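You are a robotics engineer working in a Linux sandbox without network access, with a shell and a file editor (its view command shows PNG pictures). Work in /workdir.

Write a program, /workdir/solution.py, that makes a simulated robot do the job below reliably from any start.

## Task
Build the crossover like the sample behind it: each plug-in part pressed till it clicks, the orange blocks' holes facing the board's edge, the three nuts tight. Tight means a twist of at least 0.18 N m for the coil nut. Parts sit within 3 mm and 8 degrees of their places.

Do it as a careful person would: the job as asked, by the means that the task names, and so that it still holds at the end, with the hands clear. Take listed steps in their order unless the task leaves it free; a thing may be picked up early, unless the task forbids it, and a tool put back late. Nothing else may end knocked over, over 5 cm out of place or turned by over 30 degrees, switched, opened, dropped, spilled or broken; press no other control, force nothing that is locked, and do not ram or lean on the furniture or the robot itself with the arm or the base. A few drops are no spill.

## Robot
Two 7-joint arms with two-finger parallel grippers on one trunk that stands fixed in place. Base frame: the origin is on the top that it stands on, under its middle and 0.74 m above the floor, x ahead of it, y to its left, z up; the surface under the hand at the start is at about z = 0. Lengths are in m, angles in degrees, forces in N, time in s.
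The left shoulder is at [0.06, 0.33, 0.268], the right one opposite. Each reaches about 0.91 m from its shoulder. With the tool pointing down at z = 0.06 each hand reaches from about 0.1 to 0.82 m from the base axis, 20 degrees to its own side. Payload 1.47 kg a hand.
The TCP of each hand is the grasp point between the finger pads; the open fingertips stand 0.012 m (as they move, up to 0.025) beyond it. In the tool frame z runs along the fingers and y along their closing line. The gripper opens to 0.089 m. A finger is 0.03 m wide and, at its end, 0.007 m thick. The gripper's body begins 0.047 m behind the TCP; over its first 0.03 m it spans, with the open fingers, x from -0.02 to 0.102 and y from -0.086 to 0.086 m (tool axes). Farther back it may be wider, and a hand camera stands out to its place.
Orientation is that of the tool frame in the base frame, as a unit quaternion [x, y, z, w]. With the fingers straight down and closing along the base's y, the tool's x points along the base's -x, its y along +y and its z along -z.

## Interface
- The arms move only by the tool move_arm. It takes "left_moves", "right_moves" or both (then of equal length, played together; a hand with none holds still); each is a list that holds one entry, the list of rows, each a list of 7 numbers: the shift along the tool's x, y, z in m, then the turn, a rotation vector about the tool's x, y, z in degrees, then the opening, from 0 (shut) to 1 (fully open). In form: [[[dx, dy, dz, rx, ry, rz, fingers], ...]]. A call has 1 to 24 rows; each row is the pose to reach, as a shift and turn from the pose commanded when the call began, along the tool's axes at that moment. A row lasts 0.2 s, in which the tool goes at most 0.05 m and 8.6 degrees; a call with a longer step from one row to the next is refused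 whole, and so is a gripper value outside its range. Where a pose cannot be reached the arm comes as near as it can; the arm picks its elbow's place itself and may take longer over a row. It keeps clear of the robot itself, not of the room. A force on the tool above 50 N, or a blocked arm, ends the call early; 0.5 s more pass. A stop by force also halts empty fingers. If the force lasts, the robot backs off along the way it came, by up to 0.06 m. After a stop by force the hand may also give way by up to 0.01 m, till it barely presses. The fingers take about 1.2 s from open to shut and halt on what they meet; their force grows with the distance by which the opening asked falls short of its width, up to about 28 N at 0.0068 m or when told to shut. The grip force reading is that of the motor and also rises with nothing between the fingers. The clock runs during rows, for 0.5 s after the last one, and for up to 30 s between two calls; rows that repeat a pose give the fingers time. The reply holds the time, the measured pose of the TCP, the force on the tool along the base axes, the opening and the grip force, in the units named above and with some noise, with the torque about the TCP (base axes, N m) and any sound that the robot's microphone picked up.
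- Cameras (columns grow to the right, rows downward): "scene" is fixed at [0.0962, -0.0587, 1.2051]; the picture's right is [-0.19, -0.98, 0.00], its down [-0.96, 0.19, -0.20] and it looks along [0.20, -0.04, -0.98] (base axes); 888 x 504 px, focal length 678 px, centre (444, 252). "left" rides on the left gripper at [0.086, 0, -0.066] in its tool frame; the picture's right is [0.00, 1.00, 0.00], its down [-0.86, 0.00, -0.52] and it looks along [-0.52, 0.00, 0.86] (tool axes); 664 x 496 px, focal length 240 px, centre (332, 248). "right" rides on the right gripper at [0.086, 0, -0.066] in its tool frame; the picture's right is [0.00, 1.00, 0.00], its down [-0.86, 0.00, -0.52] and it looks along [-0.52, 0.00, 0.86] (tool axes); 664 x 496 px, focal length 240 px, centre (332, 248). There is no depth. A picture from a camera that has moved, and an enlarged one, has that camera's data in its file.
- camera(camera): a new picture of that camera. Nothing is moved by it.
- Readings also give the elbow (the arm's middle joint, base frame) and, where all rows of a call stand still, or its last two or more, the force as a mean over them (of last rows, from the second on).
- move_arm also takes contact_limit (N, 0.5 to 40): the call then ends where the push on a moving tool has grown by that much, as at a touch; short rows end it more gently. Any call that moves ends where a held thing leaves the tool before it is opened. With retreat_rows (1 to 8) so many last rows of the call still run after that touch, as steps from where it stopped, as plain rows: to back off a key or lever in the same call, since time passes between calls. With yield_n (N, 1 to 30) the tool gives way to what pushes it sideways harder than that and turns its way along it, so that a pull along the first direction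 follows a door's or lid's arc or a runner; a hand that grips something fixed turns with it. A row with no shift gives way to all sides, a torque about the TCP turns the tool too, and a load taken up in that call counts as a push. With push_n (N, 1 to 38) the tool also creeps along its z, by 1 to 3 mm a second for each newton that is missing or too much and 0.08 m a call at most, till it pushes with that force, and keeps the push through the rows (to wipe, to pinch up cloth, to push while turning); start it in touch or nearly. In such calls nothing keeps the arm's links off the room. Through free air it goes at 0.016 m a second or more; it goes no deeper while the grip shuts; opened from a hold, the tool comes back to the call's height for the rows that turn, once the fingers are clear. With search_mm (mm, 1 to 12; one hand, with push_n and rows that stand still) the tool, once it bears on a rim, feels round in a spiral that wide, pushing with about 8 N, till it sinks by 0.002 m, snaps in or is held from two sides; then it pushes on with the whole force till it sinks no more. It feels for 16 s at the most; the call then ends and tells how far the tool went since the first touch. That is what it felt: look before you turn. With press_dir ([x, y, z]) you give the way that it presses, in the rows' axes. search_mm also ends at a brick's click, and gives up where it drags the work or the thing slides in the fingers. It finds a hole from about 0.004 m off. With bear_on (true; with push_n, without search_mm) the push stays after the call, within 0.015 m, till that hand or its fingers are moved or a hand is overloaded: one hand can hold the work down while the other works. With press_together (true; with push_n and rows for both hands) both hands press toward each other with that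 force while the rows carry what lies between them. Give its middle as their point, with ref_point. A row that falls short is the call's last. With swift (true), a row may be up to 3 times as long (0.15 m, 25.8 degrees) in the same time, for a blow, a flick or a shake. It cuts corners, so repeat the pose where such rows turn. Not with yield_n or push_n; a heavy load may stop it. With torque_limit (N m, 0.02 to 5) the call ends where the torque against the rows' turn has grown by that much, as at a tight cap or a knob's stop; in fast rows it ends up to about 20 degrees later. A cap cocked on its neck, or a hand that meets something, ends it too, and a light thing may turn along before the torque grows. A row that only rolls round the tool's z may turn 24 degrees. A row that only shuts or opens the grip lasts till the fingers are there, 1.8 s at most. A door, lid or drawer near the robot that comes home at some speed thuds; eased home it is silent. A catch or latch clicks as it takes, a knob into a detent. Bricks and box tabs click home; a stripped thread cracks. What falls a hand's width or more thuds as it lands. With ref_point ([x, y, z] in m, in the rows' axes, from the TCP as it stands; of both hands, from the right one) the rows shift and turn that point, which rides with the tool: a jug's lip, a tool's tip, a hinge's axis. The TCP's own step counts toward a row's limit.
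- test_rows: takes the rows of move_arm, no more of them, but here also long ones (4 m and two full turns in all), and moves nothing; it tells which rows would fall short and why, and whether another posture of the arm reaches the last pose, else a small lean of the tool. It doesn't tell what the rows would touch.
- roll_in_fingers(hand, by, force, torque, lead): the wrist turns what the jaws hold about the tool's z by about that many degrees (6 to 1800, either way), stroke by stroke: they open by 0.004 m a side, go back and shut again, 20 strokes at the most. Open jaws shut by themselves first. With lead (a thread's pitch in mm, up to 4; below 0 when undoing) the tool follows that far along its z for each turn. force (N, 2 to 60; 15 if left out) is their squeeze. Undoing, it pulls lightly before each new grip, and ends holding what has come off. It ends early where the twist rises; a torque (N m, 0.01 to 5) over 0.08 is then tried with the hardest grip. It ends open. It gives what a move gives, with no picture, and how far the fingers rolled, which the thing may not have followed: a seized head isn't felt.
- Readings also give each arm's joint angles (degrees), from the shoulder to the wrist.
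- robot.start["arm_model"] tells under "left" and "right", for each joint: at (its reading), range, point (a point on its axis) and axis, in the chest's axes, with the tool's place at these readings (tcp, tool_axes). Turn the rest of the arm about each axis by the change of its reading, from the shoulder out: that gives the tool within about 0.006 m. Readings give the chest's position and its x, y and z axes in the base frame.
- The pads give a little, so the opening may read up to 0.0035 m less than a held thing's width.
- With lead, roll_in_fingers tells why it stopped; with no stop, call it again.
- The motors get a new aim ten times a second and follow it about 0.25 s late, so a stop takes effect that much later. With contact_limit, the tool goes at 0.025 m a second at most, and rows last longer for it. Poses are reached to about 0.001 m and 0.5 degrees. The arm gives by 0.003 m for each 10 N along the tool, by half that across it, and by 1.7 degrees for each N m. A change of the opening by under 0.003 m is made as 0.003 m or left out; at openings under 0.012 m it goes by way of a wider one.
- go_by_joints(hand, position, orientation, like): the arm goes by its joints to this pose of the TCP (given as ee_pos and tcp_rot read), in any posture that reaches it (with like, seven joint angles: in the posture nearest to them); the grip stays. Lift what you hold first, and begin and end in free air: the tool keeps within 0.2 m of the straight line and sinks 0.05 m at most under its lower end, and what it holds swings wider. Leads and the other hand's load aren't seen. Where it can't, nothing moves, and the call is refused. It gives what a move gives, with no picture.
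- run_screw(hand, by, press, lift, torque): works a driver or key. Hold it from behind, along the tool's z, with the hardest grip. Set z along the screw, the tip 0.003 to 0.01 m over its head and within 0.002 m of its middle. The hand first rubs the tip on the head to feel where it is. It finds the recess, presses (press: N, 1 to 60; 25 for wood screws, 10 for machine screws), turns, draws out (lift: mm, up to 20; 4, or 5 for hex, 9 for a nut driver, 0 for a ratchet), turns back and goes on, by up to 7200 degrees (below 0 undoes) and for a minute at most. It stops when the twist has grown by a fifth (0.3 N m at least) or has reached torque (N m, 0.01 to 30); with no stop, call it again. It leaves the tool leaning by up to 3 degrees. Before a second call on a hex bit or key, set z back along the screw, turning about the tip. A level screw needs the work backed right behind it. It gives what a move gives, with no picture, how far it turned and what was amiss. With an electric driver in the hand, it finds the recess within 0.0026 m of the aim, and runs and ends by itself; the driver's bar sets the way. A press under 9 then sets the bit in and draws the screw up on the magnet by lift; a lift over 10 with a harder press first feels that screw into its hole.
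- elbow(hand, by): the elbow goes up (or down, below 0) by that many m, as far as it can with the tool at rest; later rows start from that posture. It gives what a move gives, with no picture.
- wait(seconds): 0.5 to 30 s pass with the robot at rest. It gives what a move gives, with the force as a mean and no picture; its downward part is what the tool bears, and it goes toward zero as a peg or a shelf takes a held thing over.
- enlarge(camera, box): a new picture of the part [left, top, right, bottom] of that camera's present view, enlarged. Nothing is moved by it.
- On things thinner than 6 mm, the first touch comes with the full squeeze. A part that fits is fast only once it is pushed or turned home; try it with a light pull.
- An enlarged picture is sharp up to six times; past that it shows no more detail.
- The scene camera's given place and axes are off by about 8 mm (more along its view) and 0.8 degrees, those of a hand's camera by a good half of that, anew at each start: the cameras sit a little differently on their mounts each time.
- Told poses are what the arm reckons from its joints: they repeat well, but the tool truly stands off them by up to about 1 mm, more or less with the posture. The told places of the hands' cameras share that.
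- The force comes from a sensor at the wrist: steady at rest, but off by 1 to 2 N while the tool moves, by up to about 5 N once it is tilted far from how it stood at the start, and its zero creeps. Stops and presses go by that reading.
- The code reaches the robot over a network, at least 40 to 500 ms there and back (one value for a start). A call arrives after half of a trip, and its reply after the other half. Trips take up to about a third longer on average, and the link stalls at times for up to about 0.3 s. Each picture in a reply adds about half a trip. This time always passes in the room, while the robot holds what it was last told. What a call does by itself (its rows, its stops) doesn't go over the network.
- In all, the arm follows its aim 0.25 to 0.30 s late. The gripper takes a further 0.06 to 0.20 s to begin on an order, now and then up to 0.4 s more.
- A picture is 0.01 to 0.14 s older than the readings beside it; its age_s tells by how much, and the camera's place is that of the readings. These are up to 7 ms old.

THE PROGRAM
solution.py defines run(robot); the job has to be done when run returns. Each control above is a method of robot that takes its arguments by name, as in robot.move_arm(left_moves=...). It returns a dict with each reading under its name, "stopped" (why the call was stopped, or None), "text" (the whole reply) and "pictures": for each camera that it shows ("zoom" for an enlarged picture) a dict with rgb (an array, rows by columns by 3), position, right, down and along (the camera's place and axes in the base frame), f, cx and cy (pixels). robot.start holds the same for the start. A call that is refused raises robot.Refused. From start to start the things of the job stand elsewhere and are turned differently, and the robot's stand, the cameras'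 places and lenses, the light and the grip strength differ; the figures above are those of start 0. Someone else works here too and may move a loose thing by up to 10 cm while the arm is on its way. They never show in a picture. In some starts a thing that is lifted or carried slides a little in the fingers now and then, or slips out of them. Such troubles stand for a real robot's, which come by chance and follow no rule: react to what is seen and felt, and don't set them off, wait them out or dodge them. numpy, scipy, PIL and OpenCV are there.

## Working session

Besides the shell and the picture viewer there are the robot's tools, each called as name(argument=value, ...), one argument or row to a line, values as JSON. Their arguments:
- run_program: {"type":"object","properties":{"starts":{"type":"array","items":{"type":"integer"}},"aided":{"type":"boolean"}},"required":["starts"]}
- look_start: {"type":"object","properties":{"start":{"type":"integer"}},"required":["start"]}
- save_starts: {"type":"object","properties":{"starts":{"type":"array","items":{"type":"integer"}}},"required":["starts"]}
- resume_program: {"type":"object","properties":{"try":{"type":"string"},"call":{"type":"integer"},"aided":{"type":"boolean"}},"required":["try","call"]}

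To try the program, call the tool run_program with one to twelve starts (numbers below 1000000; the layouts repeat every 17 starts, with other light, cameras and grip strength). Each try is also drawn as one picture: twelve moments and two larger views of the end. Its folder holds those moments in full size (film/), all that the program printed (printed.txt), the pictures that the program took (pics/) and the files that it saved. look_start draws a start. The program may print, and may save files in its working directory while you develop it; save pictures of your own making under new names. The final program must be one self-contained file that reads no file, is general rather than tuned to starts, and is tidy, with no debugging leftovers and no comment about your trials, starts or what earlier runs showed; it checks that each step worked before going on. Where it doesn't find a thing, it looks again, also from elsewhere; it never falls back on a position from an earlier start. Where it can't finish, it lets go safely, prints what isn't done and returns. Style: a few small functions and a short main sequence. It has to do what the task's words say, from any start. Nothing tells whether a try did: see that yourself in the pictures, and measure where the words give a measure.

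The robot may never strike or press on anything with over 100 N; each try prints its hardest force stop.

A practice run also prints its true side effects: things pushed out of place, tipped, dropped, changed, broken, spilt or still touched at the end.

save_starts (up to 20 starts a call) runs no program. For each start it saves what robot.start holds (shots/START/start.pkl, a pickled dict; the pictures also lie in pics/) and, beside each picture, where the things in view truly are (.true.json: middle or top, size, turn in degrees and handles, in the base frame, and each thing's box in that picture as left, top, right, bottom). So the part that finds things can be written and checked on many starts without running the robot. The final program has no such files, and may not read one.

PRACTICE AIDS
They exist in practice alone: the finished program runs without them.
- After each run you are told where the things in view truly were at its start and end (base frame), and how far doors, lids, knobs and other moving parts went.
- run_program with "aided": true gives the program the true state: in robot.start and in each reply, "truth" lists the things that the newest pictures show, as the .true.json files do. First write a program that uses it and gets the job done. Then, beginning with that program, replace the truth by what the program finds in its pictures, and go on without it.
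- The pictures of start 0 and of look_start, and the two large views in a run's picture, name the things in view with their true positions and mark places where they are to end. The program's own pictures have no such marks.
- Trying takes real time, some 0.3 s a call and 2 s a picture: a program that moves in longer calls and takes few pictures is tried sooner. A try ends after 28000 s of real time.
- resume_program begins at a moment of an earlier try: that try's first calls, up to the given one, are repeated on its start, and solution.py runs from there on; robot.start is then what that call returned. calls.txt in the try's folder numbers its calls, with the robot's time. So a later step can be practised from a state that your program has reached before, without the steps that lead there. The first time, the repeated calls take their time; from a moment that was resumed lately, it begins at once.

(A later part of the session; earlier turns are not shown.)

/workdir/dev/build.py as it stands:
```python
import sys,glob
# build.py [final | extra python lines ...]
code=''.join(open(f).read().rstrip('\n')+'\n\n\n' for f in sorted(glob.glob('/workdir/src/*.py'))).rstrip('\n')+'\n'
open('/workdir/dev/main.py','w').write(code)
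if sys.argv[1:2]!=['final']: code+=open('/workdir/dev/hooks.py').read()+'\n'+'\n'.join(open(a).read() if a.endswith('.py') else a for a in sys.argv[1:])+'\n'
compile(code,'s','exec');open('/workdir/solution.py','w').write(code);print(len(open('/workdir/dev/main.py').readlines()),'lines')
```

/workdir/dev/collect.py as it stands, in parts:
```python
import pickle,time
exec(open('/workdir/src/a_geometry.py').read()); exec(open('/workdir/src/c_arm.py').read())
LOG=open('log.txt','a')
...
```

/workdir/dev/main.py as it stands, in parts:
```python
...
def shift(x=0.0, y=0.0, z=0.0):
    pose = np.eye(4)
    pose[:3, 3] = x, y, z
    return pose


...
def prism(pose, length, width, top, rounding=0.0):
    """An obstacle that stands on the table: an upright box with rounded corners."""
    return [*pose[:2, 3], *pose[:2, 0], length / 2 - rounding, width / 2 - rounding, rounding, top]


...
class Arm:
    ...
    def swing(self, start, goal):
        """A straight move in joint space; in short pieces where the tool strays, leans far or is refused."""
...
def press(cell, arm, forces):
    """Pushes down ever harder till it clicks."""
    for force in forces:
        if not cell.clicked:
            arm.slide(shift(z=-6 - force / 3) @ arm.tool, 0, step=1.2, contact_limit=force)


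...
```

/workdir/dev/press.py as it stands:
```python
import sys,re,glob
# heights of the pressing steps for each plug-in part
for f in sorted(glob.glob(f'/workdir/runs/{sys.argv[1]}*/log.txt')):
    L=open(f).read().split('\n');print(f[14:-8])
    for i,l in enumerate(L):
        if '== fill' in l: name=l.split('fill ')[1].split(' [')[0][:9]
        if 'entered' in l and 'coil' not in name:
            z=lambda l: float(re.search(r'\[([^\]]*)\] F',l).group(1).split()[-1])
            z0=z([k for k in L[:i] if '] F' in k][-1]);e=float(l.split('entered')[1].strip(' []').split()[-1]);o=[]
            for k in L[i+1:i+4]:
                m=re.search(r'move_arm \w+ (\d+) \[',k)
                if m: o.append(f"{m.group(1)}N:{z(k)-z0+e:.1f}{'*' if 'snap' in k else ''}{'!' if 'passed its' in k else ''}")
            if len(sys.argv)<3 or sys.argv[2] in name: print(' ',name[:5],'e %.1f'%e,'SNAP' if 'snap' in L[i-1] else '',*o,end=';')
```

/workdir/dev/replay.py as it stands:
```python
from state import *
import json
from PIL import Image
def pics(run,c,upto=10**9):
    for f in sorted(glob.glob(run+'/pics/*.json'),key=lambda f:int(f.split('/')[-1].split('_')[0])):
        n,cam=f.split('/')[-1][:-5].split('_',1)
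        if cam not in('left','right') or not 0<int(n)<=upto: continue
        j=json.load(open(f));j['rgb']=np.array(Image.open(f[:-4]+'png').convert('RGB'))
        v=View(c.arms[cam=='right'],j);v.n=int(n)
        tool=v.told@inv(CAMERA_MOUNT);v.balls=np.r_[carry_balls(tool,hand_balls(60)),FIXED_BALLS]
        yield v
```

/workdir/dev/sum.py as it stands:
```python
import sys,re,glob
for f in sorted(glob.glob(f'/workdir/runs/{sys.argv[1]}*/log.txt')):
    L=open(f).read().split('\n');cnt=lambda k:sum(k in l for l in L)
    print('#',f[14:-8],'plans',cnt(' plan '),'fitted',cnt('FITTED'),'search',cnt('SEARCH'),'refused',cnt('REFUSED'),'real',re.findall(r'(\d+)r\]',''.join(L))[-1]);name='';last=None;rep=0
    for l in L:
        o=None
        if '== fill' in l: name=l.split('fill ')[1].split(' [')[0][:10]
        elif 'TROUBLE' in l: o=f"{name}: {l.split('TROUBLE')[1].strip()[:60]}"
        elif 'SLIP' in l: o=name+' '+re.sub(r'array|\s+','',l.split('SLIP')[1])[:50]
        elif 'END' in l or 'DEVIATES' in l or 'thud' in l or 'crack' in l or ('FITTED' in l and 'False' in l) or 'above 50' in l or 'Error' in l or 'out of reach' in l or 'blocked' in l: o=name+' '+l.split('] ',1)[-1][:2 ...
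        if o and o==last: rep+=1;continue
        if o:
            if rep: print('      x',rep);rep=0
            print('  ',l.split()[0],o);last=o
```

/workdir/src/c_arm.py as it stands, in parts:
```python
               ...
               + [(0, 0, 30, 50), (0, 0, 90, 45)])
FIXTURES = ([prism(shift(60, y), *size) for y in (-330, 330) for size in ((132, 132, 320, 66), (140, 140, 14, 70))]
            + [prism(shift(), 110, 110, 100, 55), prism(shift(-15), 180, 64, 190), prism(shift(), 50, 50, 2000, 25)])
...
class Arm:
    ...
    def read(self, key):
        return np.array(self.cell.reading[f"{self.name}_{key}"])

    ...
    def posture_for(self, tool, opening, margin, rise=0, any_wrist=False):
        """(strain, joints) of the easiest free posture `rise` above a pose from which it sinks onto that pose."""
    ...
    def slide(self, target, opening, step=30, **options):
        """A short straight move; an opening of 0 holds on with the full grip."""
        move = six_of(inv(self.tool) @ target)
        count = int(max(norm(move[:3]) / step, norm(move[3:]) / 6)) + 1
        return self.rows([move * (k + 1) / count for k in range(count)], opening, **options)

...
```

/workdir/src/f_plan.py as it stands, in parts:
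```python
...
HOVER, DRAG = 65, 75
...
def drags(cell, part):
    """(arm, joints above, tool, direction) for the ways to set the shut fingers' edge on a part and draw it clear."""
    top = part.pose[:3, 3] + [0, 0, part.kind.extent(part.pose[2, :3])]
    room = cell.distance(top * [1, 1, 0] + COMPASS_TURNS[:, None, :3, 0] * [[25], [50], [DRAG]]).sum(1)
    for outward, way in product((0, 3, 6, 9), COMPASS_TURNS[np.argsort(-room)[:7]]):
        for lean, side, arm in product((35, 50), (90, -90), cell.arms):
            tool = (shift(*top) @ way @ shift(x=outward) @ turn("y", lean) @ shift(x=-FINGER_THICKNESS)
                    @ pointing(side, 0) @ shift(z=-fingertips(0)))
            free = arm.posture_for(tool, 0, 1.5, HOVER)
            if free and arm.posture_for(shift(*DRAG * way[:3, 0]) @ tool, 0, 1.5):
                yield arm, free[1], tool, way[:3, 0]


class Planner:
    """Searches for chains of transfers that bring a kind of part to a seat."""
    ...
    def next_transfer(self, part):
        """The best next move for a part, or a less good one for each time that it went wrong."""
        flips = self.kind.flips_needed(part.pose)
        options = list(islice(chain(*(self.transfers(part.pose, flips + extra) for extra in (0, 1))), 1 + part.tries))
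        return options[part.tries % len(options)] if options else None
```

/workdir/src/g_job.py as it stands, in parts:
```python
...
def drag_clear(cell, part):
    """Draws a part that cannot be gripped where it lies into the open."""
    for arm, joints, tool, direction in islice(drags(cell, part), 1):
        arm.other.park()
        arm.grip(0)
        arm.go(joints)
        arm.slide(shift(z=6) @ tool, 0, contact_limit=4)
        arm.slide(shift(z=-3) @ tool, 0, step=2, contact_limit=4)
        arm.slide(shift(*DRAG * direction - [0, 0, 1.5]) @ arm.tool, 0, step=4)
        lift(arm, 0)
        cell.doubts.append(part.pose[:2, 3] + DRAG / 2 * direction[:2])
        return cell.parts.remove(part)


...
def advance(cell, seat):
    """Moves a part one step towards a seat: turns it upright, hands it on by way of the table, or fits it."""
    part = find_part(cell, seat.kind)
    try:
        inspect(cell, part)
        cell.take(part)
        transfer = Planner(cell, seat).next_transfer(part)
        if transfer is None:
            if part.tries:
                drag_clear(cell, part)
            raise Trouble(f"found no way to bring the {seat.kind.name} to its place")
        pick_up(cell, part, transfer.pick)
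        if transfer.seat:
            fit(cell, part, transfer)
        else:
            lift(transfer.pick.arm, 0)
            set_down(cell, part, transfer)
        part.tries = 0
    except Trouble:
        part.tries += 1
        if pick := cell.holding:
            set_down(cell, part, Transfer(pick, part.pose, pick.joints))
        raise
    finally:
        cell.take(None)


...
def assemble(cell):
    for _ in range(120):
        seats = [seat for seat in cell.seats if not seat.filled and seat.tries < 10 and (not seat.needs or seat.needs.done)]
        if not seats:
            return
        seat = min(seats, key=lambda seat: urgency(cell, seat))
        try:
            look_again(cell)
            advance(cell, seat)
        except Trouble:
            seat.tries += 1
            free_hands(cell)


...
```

```bash
cd /workdir; python - <<'EOF'
def sub(f,a,b):
    s=open(f).read(); assert s.count(a)==1,(f,a,s.count(a)); open(f,'w').write(s.replace(a,b))
sub('src/c_arm.py','''[prism(shift(60, y), *size) for y in (-330, 330) for size in ((132, 132, 320, 66), (140, 140, 14, 70))]''','''[prism(shift(60, y), 140, 140, 320, 70) for y in (-330, 330)]''')
sub('src/f_plan.py','''            free = arm.posture_for(tool, 0, 1.5, HOVER)
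            if free and arm.posture_for(shift(*DRAG * way[:3, 0]) @ tool, 0, 1.5):
                yield arm, free[1], tool, way[:3, 0]
''','''            near = arm.posture_for(tool, 0, -1)
            far = near and arm.posture_for(shift(*DRAG * way[:3, 0]) @ tool, 0, 1.5, HOVER)
            if far and abs(far[1] - near[1]).max() < 50:
                yield arm, far[1], tool, way[:3, 0]
''')
sub('src/f_plan.py','product((35, 50), (90, -90), cell.arms)','product((50, 35), (90, -90), cell.arms)')
sub('src/g_job.py','arm.slide(shift(z=6) @ tool, 0, contact_limit=4)\n        arm.slide(shift(z=-3) @ tool, 0, step=2, contact_limit=4)','arm.slide(shift(z=6) @ tool, 0, step=8, contact_limit=4)\n        arm.slide(shift(z=-7) @ tool, 0, step=2, contact_limit=4)')
sub('src/g_job.py','transfer = Planner(cell, seat).next_transfer(part)\n','transfer = Planner(cell, seat).next_transfer(part) if part.tries < 4 else None\n')
sub('src/g_job.py','seat.tries < 10','seat.tries < 12')
EOF
python dev/build.py; timeout 550 python dev/plantest.py
```

```text
1453 lines
0 n 27 flipped 3 t 11 max 1.1
1 n 26 flipped 0 t 11 max 1.7
2 n 29 flipped 2 t 10 max 0.7
3 n 26 flipped 0 t 11 max 1.7
4 n 30 flipped 3 t 11 max 1.3
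5 n 25 flipped 4 t 9 max 1.7
6 n 30 flipped 1 t 16 max 2.2
7 n 27 flipped 0 t 15 max 1.6
8 n 30 flipped 0 t 14 max 1.2
9 n 26 flipped 0 t 16 max 2.7
10 n 27 flipped 0 t 18 max 2.9
11 n 28 flipped 9 t 11 max 0.8
12 n 31 flipped 0 t 20 max 1.3 ('DRAG', 'red film ', array([  62., -248.]), '1.4s', ('left', array([ -57.,   10.,  -21.,  138., -103.,   30.,   48.]), array([  71., -233.,   35.]), array([50., 87.,  0.])))
13 n 27 flipped 7 t 12 max 1.0
14 n 27 flipped 0 t 12 max 0.9 ('DRAG', 'power res', array([  77., -259.]), '0.1s', ('left', array([ -25.,   17.,  -58.,  135., -141.,   12.,   78.]), array([  82., -239.,   33.]), array([26., 97.,  0.])))
15 n 29 flipped 0 t 16 max 1.9
16 n 28 flipped 0 t 12 max 0.9
```

run_program(
  starts=[36,37,38,39,40,41,42,43,44,45,46,48],
  aided=true,
)

```text
start 36: the program ran to its end; ended at 1892 s after 1025 calls; force stops 0; side effects: none; picture: runs/026_start36/film.png
truly, at the start (base frame, m): crossover board middle [0.3, -0.2, 0.026], turned -90.0 degrees; large coil middle [0.324, 0.221, 0.016], turned 96.0 degrees; medium coil middle [0.285, 0.05, 0.014], turned 26.0 degrees; small coil middle [0.601, 0.125, 0.011], turned 54.0 degrees; coil nut middle [0.352, -0.002, 0.009], turned -114.0 degrees; coil nut middle [0.406, -0.001, 0.009], turned -15.0 degrees; coil nut middle [0.418, 0.072, 0.009], turned -176.0 degrees; round capacitor middle [0.104, -0.506, 0.013], turned -50.0 degrees; round capacitor middle [0.158, -0.168, 0.013], turned -137.0 degrees; film capacitor middle [0.492, -0.529, 0.009], turned 43.0 degrees; film capacitor middle [0.52, -0.42, 0.007], turned -166.0 degrees; power resistor middle [0.426, -0.456, 0.006], turned -132.0 degrees; power resistor middle [0.153, 0.043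, 0.006], turned 146.0 degrees; terminal block middle [0.243, -0.47, 0.008], turned -144.0 degrees; terminal block middle [0.358, -0.409, 0.008], turned -28.0 degrees; terminal block middle [0.272, -0.55, 0.011], turned -42.0 degrees
truly, at the end (base frame, m): crossover board middle [0.298, -0.2, 0.026], turned -90.0 degrees; large coil middle [0.353, -0.097, 0.026], turned 73.0 degrees; medium coil middle [0.353, -0.192, 0.023], turned -13.0 degrees; small coil middle [0.353, -0.279, 0.021], turned 45.0 degrees; coil nut middle [0.353, -0.098, 0.05], turned -147.0 degrees; coil nut middle [0.353, -0.192, 0.045], turned -59.0 degrees; coil nut middle [0.353, -0.278, 0.04], turned 91.0 degrees; round capacitor middle [0.286, -0.13, 0.031], turned 68.0 degrees; round capacitor middle [0.286, -0.078, 0.031], turned -82.0 degrees; film capacitor middle [0.286, -0.188, 0.025], turned -90.0 degrees; film capacitor middle [0.286, -0.245, 0.022], turned -90.0 degrees; power resistor middle [0.308, -0.312, 0.019], turned 90.0 degrees; power resistor middle [0.27, -0.312, 0.019], turned 90.0 degrees; terminal block middle [0.228, -0.13, 0.021], turned -90.0 degrees; terminal block middle [0.228, -0.078, 0.021], turned -89.0 degrees; terminal block middle [0.228, -0.182, 0.021], turned -90.0 degrees

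start 37: the program ran to its end; ended at 2210 s after 1217 calls; force stops 0; side effects: none; picture: runs/026_start37/film.png
truly, at the start (base frame, m): crossover board middle [0.266, 0.027, 0.026], turned -84.0 degrees; large coil middle [0.228, 0.37, 0.016], turned 76.0 degrees; medium coil middle [0.047, 0.2, 0.014], turned 34.0 degrees; small coil middle [0.548, 0.19, 0.011], turned 64.0 degrees; coil nut middle [0.444, 0.186, 0.009], turned -53.0 degrees; coil nut middle [0.488, 0.269, 0.009], turned -128.0 degrees; coil nut middle [0.36, 0.358, 0.009], turned -122.0 degrees; round capacitor middle [0.39, -0.265, 0.013], turned -104.0 degrees; round capacitor middle [0.098, -0.073, 0.013], turned -109.0 degrees; film capacitor middle [0.28, -0.265, 0.009], turned 125.0 degrees; film capacitor middle [0.432, -0.203, 0.007], turned 167.0 degrees; power resistor middle [0.23, -0.421, 0.006], turned 100.0 degrees; power resistor middle [0.352, 0.484, 0.006], turned -103.0 degrees; terminal block middle [0.452, -0.289, 0.011], turned -95.0 degrees; terminal block middle [0.34, -0.29, 0.011], turned -74.0 degrees; level link middle [0.466, -0.446, 0.007], turned 94.0 degrees
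truly, at the end (base frame, m): crossover board middle [0.266, 0.025, 0.026], turned -84.0 degrees; large coil middle [0.31, 0.133, 0.026], turned 132.0 degrees; medium coil middle [0.32, 0.04, 0.023], turned 176.0 degrees; small coil middle [0.329, -0.047, 0.021], turned 40.0 degrees; coil nut middle [0.309, 0.133, 0.05], turned -67.0 degrees; coil nut middle [0.319, 0.039, 0.045], turned -177.0 degrees; coil nut middle [0.329, -0.046, 0.04], turned 123.0 degrees; round capacitor middle [0.246, 0.094, 0.031], turned -148.0 degrees; round capacitor middle [0.24, 0.145, 0.031], turned 3.0 degrees; film capacitor middle [0.252, 0.036, 0.025], turned -84.0 degrees; film capacitor middle [0.259, -0.021, 0.022], turned -84.0 degrees; power resistor middle [0.288, -0.085, 0.019], turned -83.0 degrees; power resistor middle [0.25, -0.089, 0.019], turned -84.0 degrees; terminal block middle [0.182, 0.139, 0.021], turned -84.0 degrees; terminal block middle [0.194, 0.035, 0.021], turned -83.0 degrees; terminal block middle [0.188, 0.087, 0.021], turned -84.0 degrees

start 38: the program ran to its end; ended at 2009 s after 975 calls; force stops 0; side effects: none; picture: runs/026_start38/film.png
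truly, at the start (base frame, m): crossover board middle [0.273, -0.123, 0.026], turned -92.0 degrees; large coil middle [0.175, 0.216, 0.016], turned -42.0 degrees; medium coil middle [0.391, 0.361, 0.014], turned -5.0 degrees; small coil middle [0.222, 0.132, 0.011], turned 97.0 degrees; coil nut middle [0.35, 0.155, 0.009], turned -71.0 degrees; coil nut middle [0.417, 0.073, 0.009], turned -116.0 degrees; coil nut middle [0.373, 0.203, 0.009], turned 89.0 degrees; round capacitor middle [0.428, -0.078, 0.013], turned -44.0 degrees; round capacitor middle [0.409, -0.218, 0.013], turned -73.0 degrees; film capacitor middle [0.46, -0.15, 0.009], turned 84.0 degrees; film capacitor middle [0.32, -0.587, 0.007], turned -169.0 degrees; power resistor middle [0.142, -0.389, 0.006], turned -78.0 degrees; power resistor middle [0.428, 0.004, 0.006], turned -120.0 degrees; terminal block middle [0.208, -0.323, 0.011], turned -66.0 degrees; terminal block middle [0.295, -0.374, 0.008], turned -150.0 degrees; terminal block middle [0.191, -0.367, 0.008], turned 81.0 degrees
truly, at the end (base frame, m): crossover board middle [0.273, -0.123, 0.026], turned -92.0 degrees; large coil middle [0.331, -0.023, 0.026], turned 50.0 degrees; medium coil middle [0.329, -0.117, 0.023], turned -109.0 degrees; small coil middle [0.325, -0.203, 0.021], turned 21.0 degrees; coil nut middle [0.328, -0.117, 0.045], turned 55.0 degrees; coil nut middle [0.331, -0.023, 0.05], turned -169.0 degrees; coil nut middle [0.326, -0.203, 0.04], turned 23.0 degrees; round capacitor middle [0.263, -0.053, 0.031], turned -177.0 degrees; round capacitor middle [0.264, -0.001, 0.031], turned 57.0 degrees; film capacitor middle [0.261, -0.111, 0.025], turned -91.0 degrees; film capacitor middle [0.26, -0.168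, 0.022], turned -92.0 degrees; power resistor middle [0.242, -0.235, 0.019], turned 89.0 degrees; power resistor middle [0.28, -0.236, 0.019], turned 88.0 degrees; terminal block middle [0.206, 0.0, 0.021], turned -93.0 degrees; terminal block middle [0.205, -0.052, 0.021], turned -91.0 degrees; terminal block middle [0.203, -0.104, 0.021], turned -91.0 degrees

start 39: the program ran to its end; ended at 1917 s after 1113 calls; force stops 0; side effects: none; picture: runs/026_start39/film.png
truly, at the start (base frame, m): crossover board middle [0.3, 0.3, 0.026], turned -90.0 degrees; large coil middle [0.61, 0.549, 0.016], turned 138.0 degrees; medium coil middle [0.324, 0.694, 0.014], turned 98.0 degrees; small coil middle [0.134, 0.52, 0.011], turned 130.0 degrees; coil nut middle [0.325, 0.498, 0.009], turned 120.0 degrees; coil nut middle [0.448, 0.545, 0.009], turned -58.0 degrees; coil nut middle [0.436, 0.759, 0.009], turned 164.0 degrees; round capacitor middle [0.37, -0.104, 0.013], turned 151.0 degrees; round capacitor middle [0.128, 0.233, 0.013], turned -74.0 degrees; film capacitor middle [0.519, -0.005, 0.009], turned 177.0 degrees; film capacitor middle [0.329, 0.1, 0.007], turned 5.0 degrees; power resistor middle [0.424, 0.017, 0.006], turned -162.0 degrees; power resistor middle [0.396, 0.627, 0.006], turned -132.0 degrees; terminal block middle [0.169, 0.076, 0.011], turned -103.0 degrees; terminal block middle [0.313, -0.011, 0.011], turned -103.0 degrees; terminal block middle [0.161, 0.002, 0.011], turned -103.0 degrees
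truly, at the end (base frame, m): crossover board middle [0.3, 0.3, 0.026], turned -90.0 degrees; large coil middle [0.355, 0.402, 0.026], turned 130.0 degrees; medium coil middle [0.355, 0.308, 0.023], turned 46.0 degrees; small coil middle [0.355, 0.222, 0.021], turned 16.0 degrees; coil nut middle [0.354, 0.402, 0.05], turned 113.0 degrees; coil nut middle [0.355, 0.308, 0.045], turned -148.0 degrees; coil nut middle [0.355, 0.222, 0.04], turned 54.0 degrees; round capacitor middle [0.287, 0.37, 0.031], turned -166.0 degrees; round capacitor middle [0.287, 0.422, 0.031], turned -139.0 degrees; film capacitor middle [0.287, 0.312, 0.025], turned -91.0 degrees; film capacitor middle [0.288, 0.255, 0.022], turned 89.0 degrees; power resistor middle [0.272, 0.188, 0.019], turned -90.0 degrees; power resistor middle [0.31, 0.188, 0.019], turned -90.0 degrees; terminal block middle [0.229, 0.421, 0.021], turned -90.0 degrees; terminal block middle [0.229, 0.317, 0.021], turned -91.0 degrees; terminal block middle [0.229, 0.369, 0.021], turned -90.0 degrees

start 40: the program ran to its end; ended at 1987 s after 968 calls; force stops 0; side effects: none; picture: runs/026_start40/film.png
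truly, at the start (base frame, m): crossover board middle [0.263, -0.093, 0.026], turned -170.0 degrees; large coil middle [0.603, 0.138, 0.016], turned 66.0 degrees; medium coil middle [0.332, 0.183, 0.014], turned 165.0 degrees; small coil middle [0.077, 0.206, 0.011], turned 13.0 degrees; coil nut middle [0.328, 0.093, 0.009], turned 51.0 degrees; coil nut middle [0.5, 0.146, 0.009], turned -129.0 degrees; coil nut middle [0.348, 0.271, 0.009], turned -86.0 degrees; round capacitor middle [0.372, -0.251, 0.013], turned 100.0 degrees; round capacitor middle [0.233, -0.253, 0.013], turned -15.0 degrees; film capacitor middle [0.44, -0.302, 0.009], turned -1.0 degrees; film capacitor middle [0.506, -0.384, 0.007], turned 64.0 degrees; power resistor middle [0.372, -0.539, 0.006], turned 15.0 degrees; power resistor middle [0.229, 0.143, 0.006], turned 172.0 degrees; terminal block middle [0.307, -0.262, 0.011], turned -122.0 degrees; terminal block middle [0.406, -0.393, 0.011], turned -114.0 degrees; terminal block middle [0.347, -0.349, 0.008], turned 142.0 degrees
truly, at the end (base frame, m): crossover board middle [0.262, -0.092, 0.026], turned -170.0 degrees; large coil middle [0.373, -0.128, 0.026], turned 149.0 degrees; medium coil middle [0.28, -0.144, 0.023], turned 103.0 degrees; small coil middle [0.195, -0.16, 0.021], turned -47.0 degrees; coil nut middle [0.372, -0.128, 0.05], turned 32.0 degrees; coil nut middle [0.28, -0.145, 0.045], turned -175.0 degrees; coil nut middle [0.195, -0.16, 0.04], turned 154.0 degrees; round capacitor middle [0.329, -0.068, 0.031], turned -36.0 degrees; round capacitor middle [0.38, -0.058, 0.031], turned -18.0 degrees; film capacitor middle [0.272, -0.078, 0.025], turned -170.0 degrees; film capacitor middle [0.216, -0.088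, 0.022], turned -170.0 degrees; power resistor middle [0.147, -0.085, 0.019], turned 10.0 degrees; power resistor middle [0.154, -0.122, 0.019], turned 10.0 degrees; terminal block middle [0.37, -0.001, 0.021], turned -169.0 degrees; terminal block middle [0.267, -0.02, 0.021], turned -170.0 degrees; terminal block middle [0.318, -0.011, 0.021], turned -169.0 degrees

start 41: the program ran to its end; ended at 2227 s after 1028 calls; force stops 0; side effects: none; picture: runs/026_start41/film.png
truly, at the start (base frame, m): crossover board middle [0.293, 0.099, 0.026], turned -91.0 degrees; large coil middle [0.365, 0.546, 0.016], turned 112.0 degrees; small coil middle [0.289, 0.349, 0.011], turned -66.0 degrees; coil nut middle [0.357, 0.338, 0.009], turned 84.0 degrees; coil nut middle [0.409, 0.301, 0.009], turned -126.0 degrees; coil nut middle [0.339, 0.421, 0.009], turned -111.0 degrees; round capacitor middle [0.538, -0.111, 0.013], turned -131.0 degrees; round capacitor middle [0.122, -0.192, 0.013], turned -64.0 degrees; film capacitor middle [0.384, -0.151, 0.009], turned 6.0 degrees; film capacitor middle [0.252, -0.315, 0.007], turned 131.0 degrees; power resistor middle [0.578, -0.249, 0.006], turned 91.0 degrees; power resistor middle [0.478, 0.252, 0.006], turned -146.0 degrees; terminal block middle [0.355, -0.102, 0.008], turned 124.0 degrees; terminal block middle [0.302, -0.084, 0.011], turned -116.0 degrees; terminal block middle [0.195, -0.198, 0.011], turned -85.0 degrees; level link middle [0.422, -0.213, 0.007], turned -97.0 degrees
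truly, at the end (base frame, m): crossover board middle [0.293, 0.099, 0.026], turned -91.0 degrees; large coil middle [0.35, 0.201, 0.026], turned -8.0 degrees; medium coil middle [0.348, 0.107, 0.023], turned 133.0 degrees; small coil middle [0.346, 0.02, 0.021], turned 5.0 degrees; coil nut middle [0.347, 0.02, 0.04], turned -6.0 degrees; coil nut middle [0.348, 0.106, 0.045], turned 173.0 degrees; coil nut middle [0.349, 0.2, 0.05], turned -159.0 degrees; round capacitor middle [0.282, 0.169, 0.031], turned 145.0 degrees; round capacitor middle [0.283, 0.221, 0.031], turned 49.0 degrees; film capacitor middle [0.281, 0.111, 0.025], turned -91.0 degrees; film capacitor middle [0.28, 0.054, 0.022], turned -90.0 degrees; power resistor middle [0.263, -0.012, 0.019], turned -91.0 degrees; power resistor middle [0.301, -0.013, 0.019], turned -91.0 degrees; terminal block middle [0.225, 0.222, 0.021], turned -91.0 degrees; terminal block middle [0.224, 0.17, 0.021], turned -92.0 degrees; terminal block middle [0.223, 0.118, 0.021], turned -91.0 degrees

start 42: the program ran to its end; ended at 2307 s after 1210 calls; force stops 0; side effects: none; picture: runs/026_start42/film.png
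truly, at the start (base frame, m): crossover board middle [0.281, -0.053, 0.026], turned -92.0 degrees; large coil middle [0.063, 0.114, 0.016], turned -144.0 degrees; medium coil middle [0.334, 0.225, 0.014], turned 14.0 degrees; small coil middle [0.272, 0.35, 0.011], turned 4.0 degrees; coil nut middle [0.435, -0.007, 0.009], turned 69.0 degrees; coil nut middle [0.413, 0.151, 0.009], turned -84.0 degrees; coil nut middle [0.456, 0.272, 0.009], turned 91.0 degrees; round capacitor middle [0.165, -0.447, 0.013], turned -81.0 degrees; round capacitor middle [0.264, -0.559, 0.013], turned -99.0 degrees; film capacitor middle [0.477, -0.212, 0.009], turned -159.0 degrees; film capacitor middle [0.215, -0.52, 0.007], turned 14.0 degrees; power resistor middle [0.178, -0.283, 0.006], turned -17.0 degrees; power resistor middle [0.417, -0.081, 0.006], turned 108.0 degrees; terminal block middle [0.259, -0.273, 0.008], turned -27.0 degrees; terminal block middle [0.383, -0.312, 0.011], turned -142.0 degrees; terminal block middle [0.277, -0.46, 0.011], turned -88.0 degrees
truly, at the end (base frame, m): crossover board middle [0.282, -0.053, 0.026], turned -93.0 degrees; large coil middle [0.341, 0.046, 0.026], turned 158.0 degrees; medium coil middle [0.337, -0.047, 0.023], turned -6.0 degrees; small coil middle [0.334, -0.133, 0.021], turned -30.0 degrees; coil nut middle [0.341, 0.046, 0.05], turned -18.0 degrees; coil nut middle [0.337, -0.048, 0.045], turned -164.0 degrees; coil nut middle [0.333, -0.133, 0.04], turned 23.0 degrees; round capacitor middle [0.275, 0.069, 0.031], turned 14.0 degrees; round capacitor middle [0.273, 0.017, 0.031], turned -126.0 degrees; film capacitor middle [0.27, -0.041, 0.025], turned 87.0 degrees; film capacitor middle [0.268, -0.098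, 0.022], turned -92.0 degrees; power resistor middle [0.249, -0.164, 0.019], turned -93.0 degrees; power resistor middle [0.287, -0.165, 0.019], turned 87.0 degrees; terminal block middle [0.217, 0.072, 0.021], turned -92.0 degrees; terminal block middle [0.215, 0.02, 0.021], turned -91.0 degrees; terminal block middle [0.213, -0.032, 0.021], turned -92.0 degrees

start 43: the program ran to its end; ended at 1735 s after 959 calls; force stops 0; side effects: none; picture: runs/026_start43/film.png
truly, at the start (base frame, m): crossover board middle [0.3, -0.1, 0.026], turned -90.0 degrees; large coil middle [0.136, -0.107, 0.016], turned 165.0 degrees; medium coil middle [0.397, 0.337, 0.014], turned -66.0 degrees; small coil middle [0.159, 0.214, 0.011], turned 161.0 degrees; coil nut middle [0.339, 0.139, 0.009], turned -18.0 degrees; coil nut middle [0.291, 0.102, 0.009], turned 73.0 degrees; coil nut middle [0.46, 0.088, 0.009], turned 10.0 degrees; round capacitor middle [0.428, -0.507, 0.013], turned 157.0 degrees; round capacitor middle [0.448, -0.078, 0.013], turned -24.0 degrees; film capacitor middle [0.411, -0.316, 0.009], turned 123.0 degrees; film capacitor middle [0.359, -0.531, 0.007], turned -57.0 degrees; power resistor middle [0.411, -0.424, 0.006], turned -58.0 degrees; power resistor middle [0.188, 0.101, 0.006], turned -156.0 degrees; terminal block middle [0.256, -0.323, 0.011], turned -110.0 degrees; terminal block middle [0.358, -0.341, 0.011], turned -102.0 degrees; terminal block middle [0.274, -0.47, 0.008], turned -69.0 degrees
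truly, at the end (base frame, m): crossover board middle [0.299, -0.1, 0.026], turned -90.0 degrees; large coil middle [0.355, 0.002, 0.026], turned 179.0 degrees; medium coil middle [0.354, -0.093, 0.023], turned -119.0 degrees; small coil middle [0.354, -0.179, 0.021], turned 111.0 degrees; coil nut middle [0.354, -0.178, 0.04], turned -92.0 degrees; coil nut middle [0.354, 0.002, 0.05], turned 38.0 degrees; coil nut middle [0.354, -0.092, 0.045], turned -8.0 degrees; round capacitor middle [0.287, -0.03, 0.031], turned 93.0 degrees; round capacitor middle [0.287, 0.022, 0.031], turned -61.0 degrees; film capacitor middle [0.287, -0.088, 0.025], turned -90.0 degrees; film capacitor middle [0.287, -0.145, 0.022], turned -91.0 degrees; power resistor middle [0.271, -0.212, 0.019], turned 90.0 degrees; power resistor middle [0.309, -0.212, 0.019], turned -90.0 degrees; terminal block middle [0.229, 0.022, 0.021], turned -91.0 degrees; terminal block middle [0.229, -0.03, 0.021], turned -91.0 degrees; terminal block middle [0.229, -0.082, 0.021], turned -90.0 degrees

start 44: the program ran to its end; ended at 2920 s after 1659 calls; force stops 0; side effects: none; picture: runs/026_start44/film.png
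truly, at the start (base frame, m): crossover board middle [0.308, 0.036, 0.026], turned 97.0 degrees; large coil middle [0.189, 0.39, 0.016], turned -83.0 degrees; medium coil middle [0.09, 0.189, 0.014], turned 151.0 degrees; small coil middle [0.494, 0.458, 0.011], turned -163.0 degrees; coil nut middle [0.316, 0.281, 0.009], turned -7.0 degrees; coil nut middle [0.318, 0.356, 0.009], turned -122.0 degrees; coil nut middle [0.422, 0.302, 0.009], turned 41.0 degrees; round capacitor middle [0.574, -0.265, 0.013], turned -96.0 degrees; round capacitor middle [0.246, -0.237, 0.013], turned -85.0 degrees; film capacitor middle [0.129, -0.029, 0.009], turned 63.0 degrees; film capacitor middle [0.426, -0.356, 0.007], turned 23.0 degrees; power resistor middle [0.38, -0.285, 0.006], turned -33.0 degrees; power resistor middle [0.42, 0.361, 0.006], turned 5.0 degrees; terminal block middle [0.159, -0.159, 0.011], turned -99.0 degrees; terminal block middle [0.349, -0.159, 0.008], turned -58.0 degrees; terminal block middle [0.293, -0.341, 0.011], turned -32.0 degrees
truly, at the end (base frame, m): crossover board middle [0.308, 0.036, 0.026], turned 97.0 degrees; large coil middle [0.266, -0.073, 0.026], turned 8.0 degrees; medium coil middle [0.254, 0.021, 0.023], turned -99.0 degrees; small coil middle [0.243, 0.107, 0.021], turned 84.0 degrees; coil nut middle [0.254, 0.021, 0.045], turned -53.0 degrees; coil nut middle [0.318, 0.356, 0.009], turned -122.0 degrees; coil nut middle [0.243, 0.106, 0.04], turned -54.0 degrees; round capacitor middle [0.328, -0.032, 0.031], turned 54.0 degrees; round capacitor middle [0.335, -0.084, 0.031], turned -162.0 degrees; film capacitor middle [0.321, 0.026, 0.025], turned -83.0 degrees; film capacitor middle [0.314, 0.082, 0.022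], turned 97.0 degrees; power resistor middle [0.283, 0.146, 0.019], turned -83.0 degrees; power resistor middle [0.321, 0.151, 0.019], turned -83.0 degrees; terminal block middle [0.312, -0.1, 0.021], turned 32.0 degrees; terminal block middle [0.392, -0.076, 0.021], turned 97.0 degrees; terminal block middle [0.386, -0.025, 0.021], turned 97.0 degrees
Not done: the terminal block
Not done: the large coil
Not done: the coil nut

start 45: the program ran to its end; ended at 2125 s after 1157 calls; force stops 0; side effects: none; picture: runs/026_start45/film.png
truly, at the start (base frame, m): crossover board middle [0.26, -0.272, 0.026], turned -101.0 degrees; large coil middle [0.187, 0.077, 0.016], turned -79.0 degrees; medium coil middle [0.244, -0.028, 0.014], turned -161.0 degrees; small coil middle [0.514, -0.071, 0.011], turned -62.0 degrees; coil nut middle [0.414, -0.13, 0.009], turned -179.0 degrees; coil nut middle [0.477, -0.011, 0.009], turned -65.0 degrees; coil nut middle [0.557, 0.052, 0.009], turned -62.0 degrees; round capacitor middle [0.563, -0.631, 0.013], turned -33.0 degrees; round capacitor middle [0.397, -0.63, 0.013], turned 20.0 degrees; film capacitor middle [0.519, -0.516, 0.009], turned 145.0 degrees; film capacitor middle [0.384, -0.502, 0.007], turned -109.0 degrees; power resistor middle [0.494, -0.71, 0.006], turned 129.0 degrees; power resistor middle [0.118, -0.055, 0.006], turned -104.0 degrees; terminal block middle [0.342, -0.485, 0.011], turned -98.0 degrees; terminal block middle [0.418, -0.551, 0.011], turned -144.0 degrees; terminal block middle [0.145, -0.602, 0.008], turned 174.0 degrees
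truly, at the end (base frame, m): crossover board middle [0.259, -0.271, 0.026], turned -100.0 degrees; large coil middle [0.333, -0.181, 0.026], turned -146.0 degrees; medium coil middle [0.315, -0.274, 0.023], turned -171.0 degrees; small coil middle [0.299, -0.358, 0.021], turned 138.0 degrees; coil nut middle [0.332, -0.181, 0.05], turned -117.0 degrees; coil nut middle [0.315, -0.273, 0.045], turned -136.0 degrees; coil nut middle [0.299, -0.358, 0.04], turned 122.0 degrees; round capacitor middle [0.26, -0.2, 0.031], turned 146.0 degrees; round capacitor middle [0.27, -0.149, 0.031], turned -58.0 degrees; film capacitor middle [0.25, -0.257, 0.025], turned 78.0 degrees; film capacitor middle [0.239, -0.313, 0.022], turned -102.0 degrees; power resistor middle [0.212, -0.376, 0.019], turned 79.0 degrees; power resistor middle [0.249, -0.383, 0.019], turned -101.0 degrees; terminal block middle [0.212, -0.139, 0.021], turned -101.0 degrees; terminal block middle [0.203, -0.19, 0.021], turned -101.0 degrees; terminal block middle [0.194, -0.241, 0.021], turned -101.0 degrees

start 46: the program ran to its end; ended at 2290 s after 1090 calls; force stops 0; side effects: none; picture: runs/026_start46/film.png
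truly, at the start (base frame, m): crossover board middle [0.264, 0.021, 0.026], turned -86.0 degrees; large coil middle [0.188, 0.406, 0.016], turned -76.0 degrees; medium coil middle [0.615, 0.226, 0.014], turned -176.0 degrees; small coil middle [0.369, 0.271, 0.011], turned 74.0 degrees; coil nut middle [0.306, 0.298, 0.009], turned -125.0 degrees; coil nut middle [0.465, 0.226, 0.009], turned -75.0 degrees; coil nut middle [0.426, 0.39, 0.009], turned -34.0 degrees; round capacitor middle [0.193, -0.211, 0.013], turned 44.0 degrees; round capacitor middle [0.279, -0.449, 0.013], turned -53.0 degrees; film capacitor middle [0.416, -0.174, 0.009], turned -159.0 degrees; film capacitor middle [0.062, -0.248, 0.007], turned -31.0 degrees; power resistor middle [0.377, -0.339, 0.006], turned -139.0 degrees; power resistor middle [0.22, 0.221, 0.006], turned 149.0 degrees; terminal block middle [0.342, -0.169, 0.008], turned 119.0 degrees; terminal block middle [0.32, -0.223, 0.011], turned -120.0 degrees; terminal block middle [0.269, -0.337, 0.008], turned -50.0 degrees
truly, at the end (base frame, m): crossover board middle [0.264, 0.021, 0.026], turned -86.0 degrees; large coil middle [0.312, 0.127, 0.026], turned -1.0 degrees; medium coil middle [0.317, 0.033, 0.023], turned 36.0 degrees; small coil middle [0.324, -0.053, 0.021], turned 67.0 degrees; coil nut middle [0.312, 0.126, 0.05], turned -152.0 degrees; coil nut middle [0.318, 0.032, 0.045], turned -127.0 degrees; coil nut middle [0.324, -0.053, 0.04], turned -158.0 degrees; round capacitor middle [0.243, 0.142, 0.031], turned 96.0 degrees; round capacitor middle [0.247, 0.09, 0.031], turned -129.0 degrees; film capacitor middle [0.251, 0.032, 0.025], turned 94.0 degrees; film capacitor middle [0.062, -0.248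, 0.007], turned -31.0 degrees; power resistor middle [0.243, -0.093, 0.019], turned -86.0 degrees; power resistor middle [0.281, -0.09, 0.019], turned 94.0 degrees; terminal block middle [0.185, 0.138, 0.021], turned -86.0 degrees; terminal block middle [0.189, 0.086, 0.021], turned -86.0 degrees; terminal block middle [0.193, 0.034, 0.021], turned -88.0 degrees
Not done: the red film capacitor

start 48: the program ran to its end; ended at 2835 s after 1350 calls; force stops 0; side effects: none; picture: runs/026_start48/film.png
truly, at the start (base frame, m): crossover board middle [0.247, -0.051, 0.026], turned -89.0 degrees; large coil middle [0.395, 0.363, 0.016], turned -160.0 degrees; medium coil middle [0.157, 0.161, 0.014], turned 45.0 degrees; small coil middle [0.411, 0.053, 0.011], turned 54.0 degrees; coil nut middle [0.378, 0.134, 0.009], turned -158.0 degrees; coil nut middle [0.36, 0.215, 0.009], turned -70.0 degrees; coil nut middle [0.444, 0.167, 0.009], turned -83.0 degrees; round capacitor middle [0.403, -0.109, 0.013], turned -16.0 degrees; round capacitor middle [0.196, -0.34, 0.013], turned 102.0 degrees; film capacitor middle [0.302, -0.519, 0.009], turned -30.0 degrees; film capacitor middle [0.324, -0.434, 0.007], turned 32.0 degrees; power resistor middle [0.068, -0.08, 0.006], turned -140.0 degrees; terminal block middle [0.107, -0.143, 0.008], turned 148.0 degrees; terminal block middle [0.242, -0.343, 0.011], turned -94.0 degrees; terminal block middle [0.322, -0.297, 0.011], turned -33.0 degrees; level link middle [0.078, -0.421, 0.007], turned -40.0 degrees
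truly, at the end (base frame, m): crossover board middle [0.246, -0.05, 0.026], turned -90.0 degrees; large coil middle [0.3, 0.053, 0.026], turned 162.0 degrees; medium coil middle [0.302, -0.042, 0.023], turned 32.0 degrees; small coil middle [0.302, -0.127, 0.021], turned 97.0 degrees; coil nut middle [0.301, 0.052, 0.05], turned 177.0 degrees; coil nut middle [0.301, -0.042, 0.045], turned -44.0 degrees; coil nut middle [0.302, -0.128, 0.04], turned -114.0 degrees; round capacitor middle [0.234, 0.072, 0.031], turned -58.0 degrees; round capacitor middle [0.234, 0.02, 0.031], turned 30.0 degrees; film capacitor middle [0.234, -0.038, 0.025], turned -90.0 degrees; film capacitor middle [0.235, -0.095, 0.022], turned -90.0 degrees; power resistor middle [0.079, -0.255, 0.006], turned 8.0 degrees; power resistor middle [0.257, -0.162, 0.019], turned 90.0 degrees; terminal block middle [0.176, 0.019, 0.021], turned -90.0 degrees; terminal block middle [0.176, -0.033, 0.021], turned -90.0 degrees; terminal block middle [0.176, 0.071, 0.021], turned -90.0 degrees
Not done: the power resistor
```

```bash
cd /workdir; python dev/sum.py 026 | cut -c1-190
```

```text
# 026_start36 plans 31 fitted 16 search 9 refused 0 real 1819
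   [314 terminal b: the fingers did not get the terminal block
   [1025 coil nut END []
# 026_start37 plans 39 fitted 16 search 7 refused 0 real 2046
   [235 power resi: found no power resistor where one seemed to be
   [339 terminal b: the terminal block does not go into its place
   [601 level link: the level link does not click
      x 2
   [1217 coil nut END []
# 026_start38 plans 31 fitted 16 search 6 refused 5 real 1783
   [559 power resi: the arm refused every way
   [970 coil nut END []
# 026_start39 plans 32 fitted 16 search 8 refused 1 real 1767
   [710 level link: the level link does not click
      x 1
   [1112 coil nut END []
# 026_start40 plans 30 fitted 16 search 7 refused 0 real 1836
   [448 power resi: found no power resistor where one seemed to be
   [968 coil nut END []
# 026_start41 plans 31 fitted 16 search 6 refused 0 real 1861
   [463 level link: the level link does not click
   [530 power resi: the power resistor is no longer there
      x 1
   [593 level link: the level link does not click
   [851 coil nut: found no coil nut where one seemed to be
   [1028 coil nut END []
# 026_start42 plans 42 fitted 16 search 7 refused 0 real 1968
   [112 yellow fil    . go_by_joints right  [ 439.5 -178.9   97.5] F [0.0, 0.2, 0.4] w53.9 j7 -88 ['DEVIATES [-40.   1.  61. 140.  -1.  39. -87.] [ 30.  -0. -30.  -0.   1.  -0.  -1.]']
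   [161 power resi: found no free way for the arm
   [526 level link: the level link does not click
   [688 power resi: found no power resistor where one seemed to be
      x 1
   [835 power resi    . go_by_joints right  [417.2  92.8 390.8] F [-1.3, 1.3, 2.0] w63.9 j7 -8 ['DEVIATES [ -29.   73.   77.  111. -106.  -41.  -11.] [ 43. -38. -61.  -1.  38. -46.   3.]']
   [835 power resi: the arm did not get to where it was sent
   [881 power resi: found no free way for the arm
      x 4
   [910 coil nut: found no free way for the arm
      x 2
   [1115 power resi: the fingers did not get the power resistor
   [1138 power resi: found no free way for the arm
   [1210 power resi END []
# 026_start43 plans 31 fitted 16 search 8 refused 0 real 1644
   [632 level link: the level link does not click
   [959 coil nut END []
# 026_start44 plans 41 fitted 14 search 11 refused 1 real 2277
   [85 terminal b: the fingers did not get the terminal block
   [101 terminal b: the terminal block slipped out
   [102 terminal b go_by_joints[(([325.,-79.,104.]),0.0)]stopped(left
   [117 terminal b: the terminal block slipped out
   [118 terminal b go_by_joints[(([358.,-182.,94.]),0.0)]stopped(left
   [555 level link: the level link does not click
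      x 1
   [825 terminal b: found no terminal block
      x 1
   [1058 large coil    . move_arm right 6 [190.1 386.8  42.1] F [1.0, -0.3, 0.2] w74.0 j7 107 ["right hand out of reach, approached as far as the arm can: row 3 (row 3: the arm would meet th
   [1059 large coil: the fingers met something on their way to the large coil
   [1074 small coil: the small coil slipped out
   [1075 small coil move_arm[(([493.,458.,95.]),4.8)]stoppedinrow3(lef
   [1109 large coil   FITTED large coil False
   [1156 terminal b: found no way to bring the terminal block to its place
      x 1
   [1269 terminal b: found no terminal block
   [1400 terminal b: found no way to bring the terminal block to its place
      x 1
   [1517 terminal b: found no terminal block
   [1530 terminal b: found no way to bring the terminal block to its place
      x 1
   [1657 terminal b: found no terminal block
   [1658 terminal b END [('terminal block', False, 12), ('large coil', True, 1), ('coil nut', False, 0)]
# 026_start45 plans 30 fitted 16 search 9 refused 2 real 1863
   [49     . go_by_joints right  [ 249.6 -533.2  191.5] F [-0.9, -0.3, 0.3] w88.9 j7 -3 ['DEVIATES [-43.   2.  46. 150. -56.  99.  -3.] [ 30.  -1. -30.   0.   0.  -1.  -0.]']
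   [168 power resi: found no power resistor where one seemed to be
      x 1
   [262 terminal b: found no free way for the arm
   [957 coil nut    . go_by_joints right  [ 413.9 -130.3   94.9] F [0.9, 0.3, -0.2] w42.1 j7 -134 ['DEVIATES [  83.    1.  -54.  141.    1.   39. -135.] [-48.  -0.  48.  -0.  -1.   0.   1.]'
   [1155 coil nut END []
# 026_start46 plans 40 fitted 15 search 8 refused 0 real 1956
   [418 red film c: found no way to bring the red film capacitor to its place
   [433 terminal b: the fingers did not get the terminal block
   [575 red film c: found no way to bring the red film capacitor to its place
      x 10
   [1090 red film c END [('red film capacitor', False, 12)]
# 026_start48 plans 43 fitted 15 search 8 refused 0 real 2251
   [313 power resi: found no way to bring the power resistor to its place
   [428 level link    . move_arm right 6 [  93.7 -433.    89. ] F [1.1, 1.9, 3.1] w36.3 j7 -144 ["right hand out of reach, approached as far as the arm can: row 1 (row 1: the arm would meet 
   [429 level link: the fingers met something on their way to the level link
   [558 power resi: found no power resistor where one seemed to be
   [613 level link: the level link does not click
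   [686 level link: the level link does not go into its place
   [710 power resi: found no way to bring the power resistor to its place
   [829 level link: the level link does not click
   [849 power resi: found no way to bring the power resistor to its place
      x 5
   [1293 power resi: found no power resistor
   [1325 power resi: found no way to bring the power resistor to its place
      x 1
   [1350 power resi END [('power resistor', False, 12)]
```

```bash
cd /workdir; grep -B9 -A1 'DRAGGED' runs/026_start46/log.txt | grep -v 'likely' | head -24 | cut -c1-330; echo; grep -B7 -A1 'DRAGGED' runs/026_start48/log.txt | grep -v 'likely' | head -30 | cut -c1-330
```

```text
[557 975s 793r]    . move_arm left 8 [247.1  91.1  45.2] F [-1.2, -0.2, 1.0] w24.9 j7 -34 ['stopped in row 6 (left hand): touch']
[557 975s 793r]   entered [ 0.1 -0.3  1.1]
[558 978s 795r]    . move_arm left 22 [246.9  91.3  43.9] F [-0.1, -1.3, -2.3] w24.9 j7 -35 ['heard: snap', 'stopped in row 8 (left hand): touch']
[560 980s 797r]   FITTED round capacitor True
[560 980s 797r] == fill red film capacitor [ 45. -12.] try 1
[566 990s 804r] inspected [  61.3 -246.6    7. ] x-30.7 top[-0.5 -0.9 -0. ] flips 1 [('film capa', array([ 0.7, -1.4, -0. ]), -31.0, 90)]
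[566 990s 804r] plan none 0.0s
[573 1009s 815r]    . move_arm left 4 [  68.9 -234.4   35.6] F [-0.6, -0.4, 0.3] w0.0 j7 -61 ['stopped in row 5 (left hand): touch']
[575 1015s 818r]   DRAGGED [  61.3 -246.6    7. ] [array([  80.1, -214.2])]
[575 1015s 818r] TROUBLE found no way to bring the red film capacitor to its place
--
[757 1335s 1066r]    . move_arm right SEARCH [314.5 128.7  41. ] F [-0.3, -0.7, -2.8] w56.8 j7 17 ['the right tool went since the first touch: [0.0012, 0.0, -0.0412]', 'stopped in row 3 (right hand): it sank and bears again, or is held from two sides; the commanded pose is now the measured one']
[758 1336s 1068r]    . move_arm right 8 [314.5 128.8  41. ] F [-0.6, -1.0, -2.3] w56.8 j7 17 ['stopped in row 1 (right hand): touch']
[758 1336s 1068r]   entered [0.  0.1 0.4]
[760 1339s 1070r]   FITTED large coil True
[760 1339s 1070r] == fill red film capacitor [ 45. -12.] try 3
[765 1346s 1076r] inspected [  61.1 -247.4    7. ] x-30.8 top[-0.5 -0.9 -0. ] flips 1 [('film capa', array([ 0.9, -0.6, -0. ]), -31.0, 90)]
[765 1346s 1076r] plan none 0.0s
[772 1364s 1085r]    . move_arm left 4 [  68.5 -236.1   35.8] F [-0.5, -0.2, 0.6] w0.0 j7 -61 ['stopped in row 7 (left hand): touch']
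[774 1370s 1088r]   DRAGGED [  61.1 -247.4    7. ] [array([  79.9, -215. ])]
[774 1370s 1088r] TROUBLE found no way to bring the red film capacitor to its place
--
[808 1430s 1125r] inspected [  60.9 -246.9    7. ] x-31.1 top[-0.5 -0.9 -0. ] flips 1 [('film capa', array([ 0.1, -1.1, -0. ]), -31.0, 90)]
[808 1430s 1125r] plan none 0.0s

[685 1269s 1007r]    . move_arm left 8 [ 192.9 -100.2   49.7] F [0.9, 2.1, 3.5] w12.7 j7 76 ['stopped in row 4 (left hand): touch']
[686 1270s 1008r] TROUBLE the level link does not go into its place
[690 1280s 1015r] == fill power resistor [112. -28.] try 2
[697 1291s 1022r] inspected [  77.2 -258.8    6. ] x6.9 top[ 0.1 -1.   0. ] flips 1 [('power res', array([-0.2, -0.2, -0. ]), 7.0, 90)]
[697 1291s 1022r] plan none 0.0s
[708 1316s 1037r]    . move_arm left 4 [  82.8 -239.4   31.3] F [0.5, 2.0, 0.4] w0.0 j7 -95 ['stopped in row 7 (left hand): touch']
[710 1322s 1042r]   DRAGGED [  77.2 -258.8    6. ] [array([  86.9, -222.6])]
[710 1322s 1042r] TROUBLE found no way to bring the power resistor to its place
--
[849 1562s 1229r] plan none 0.0s
[849 1562s 1229r] TROUBLE found no way to bring the power resistor to its place
[849 1562s 1229r] == fill power resistor [112. -28.] try 4
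[854 1568s 1234r] inspected [  78.1 -255.     6. ] x7.5 top[ 0.1 -1.   0. ] flips 1 [('power res', array([-0.1, -0. , -0. ]), 8.0, 90)]
[854 1568s 1234r] plan none 0.0s
[865 1592s 1244r]    . move_arm left 4 [  81.7 -241.3   32.1] F [0.8, 2.4, -0.2] w0.0 j7 -94 ['stopped in row 6 (left hand): touch']
[867 1598s 1247r]   DRAGGED [  78.1 -255.     6. ] [array([  87.8, -218.8])]
[867 1598s 1247r] TROUBLE found no way to bring the power resistor to its place
--
[1126 2391s 1988r]   tightened True
[1128 2394s 1989r]   FITTED coil nut True
[1128 2394s 1989r] == fill power resistor [112. -28.] try 6
[1133 2401s 1995r] inspected [  78.1 -254.9    6. ] x7.5 top[ 0.1 -1.  -0. ] flips 1 [('power res', array([-0.1, -1.1, -0. ]), 7.0, 90)]
[1133 2401s 1995r] plan none 0.0s
[1144 2425s 2006r]    . move_arm left 4 [  81.6 -241.4   31.9] F [0.5, 2.0, -0.1] w0.0 j7 -97 ['stopped in row 6 (left hand): touch']
[1146 2432s 2009r]   DRAGGED [  78.1 -254.9    6. ] [array([  87.8, -218.6])]
[1146 2432s 2009r] TROUBLE found no way to bring the power resistor to its place
--
[1178 2496s 2052r] plan none 0.0s
[1178 2496s 2052r] TROUBLE found no way to bring the power resistor to its place
[1178 2496s 2052r] == fill power resistor [112. -28.] try 8
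```

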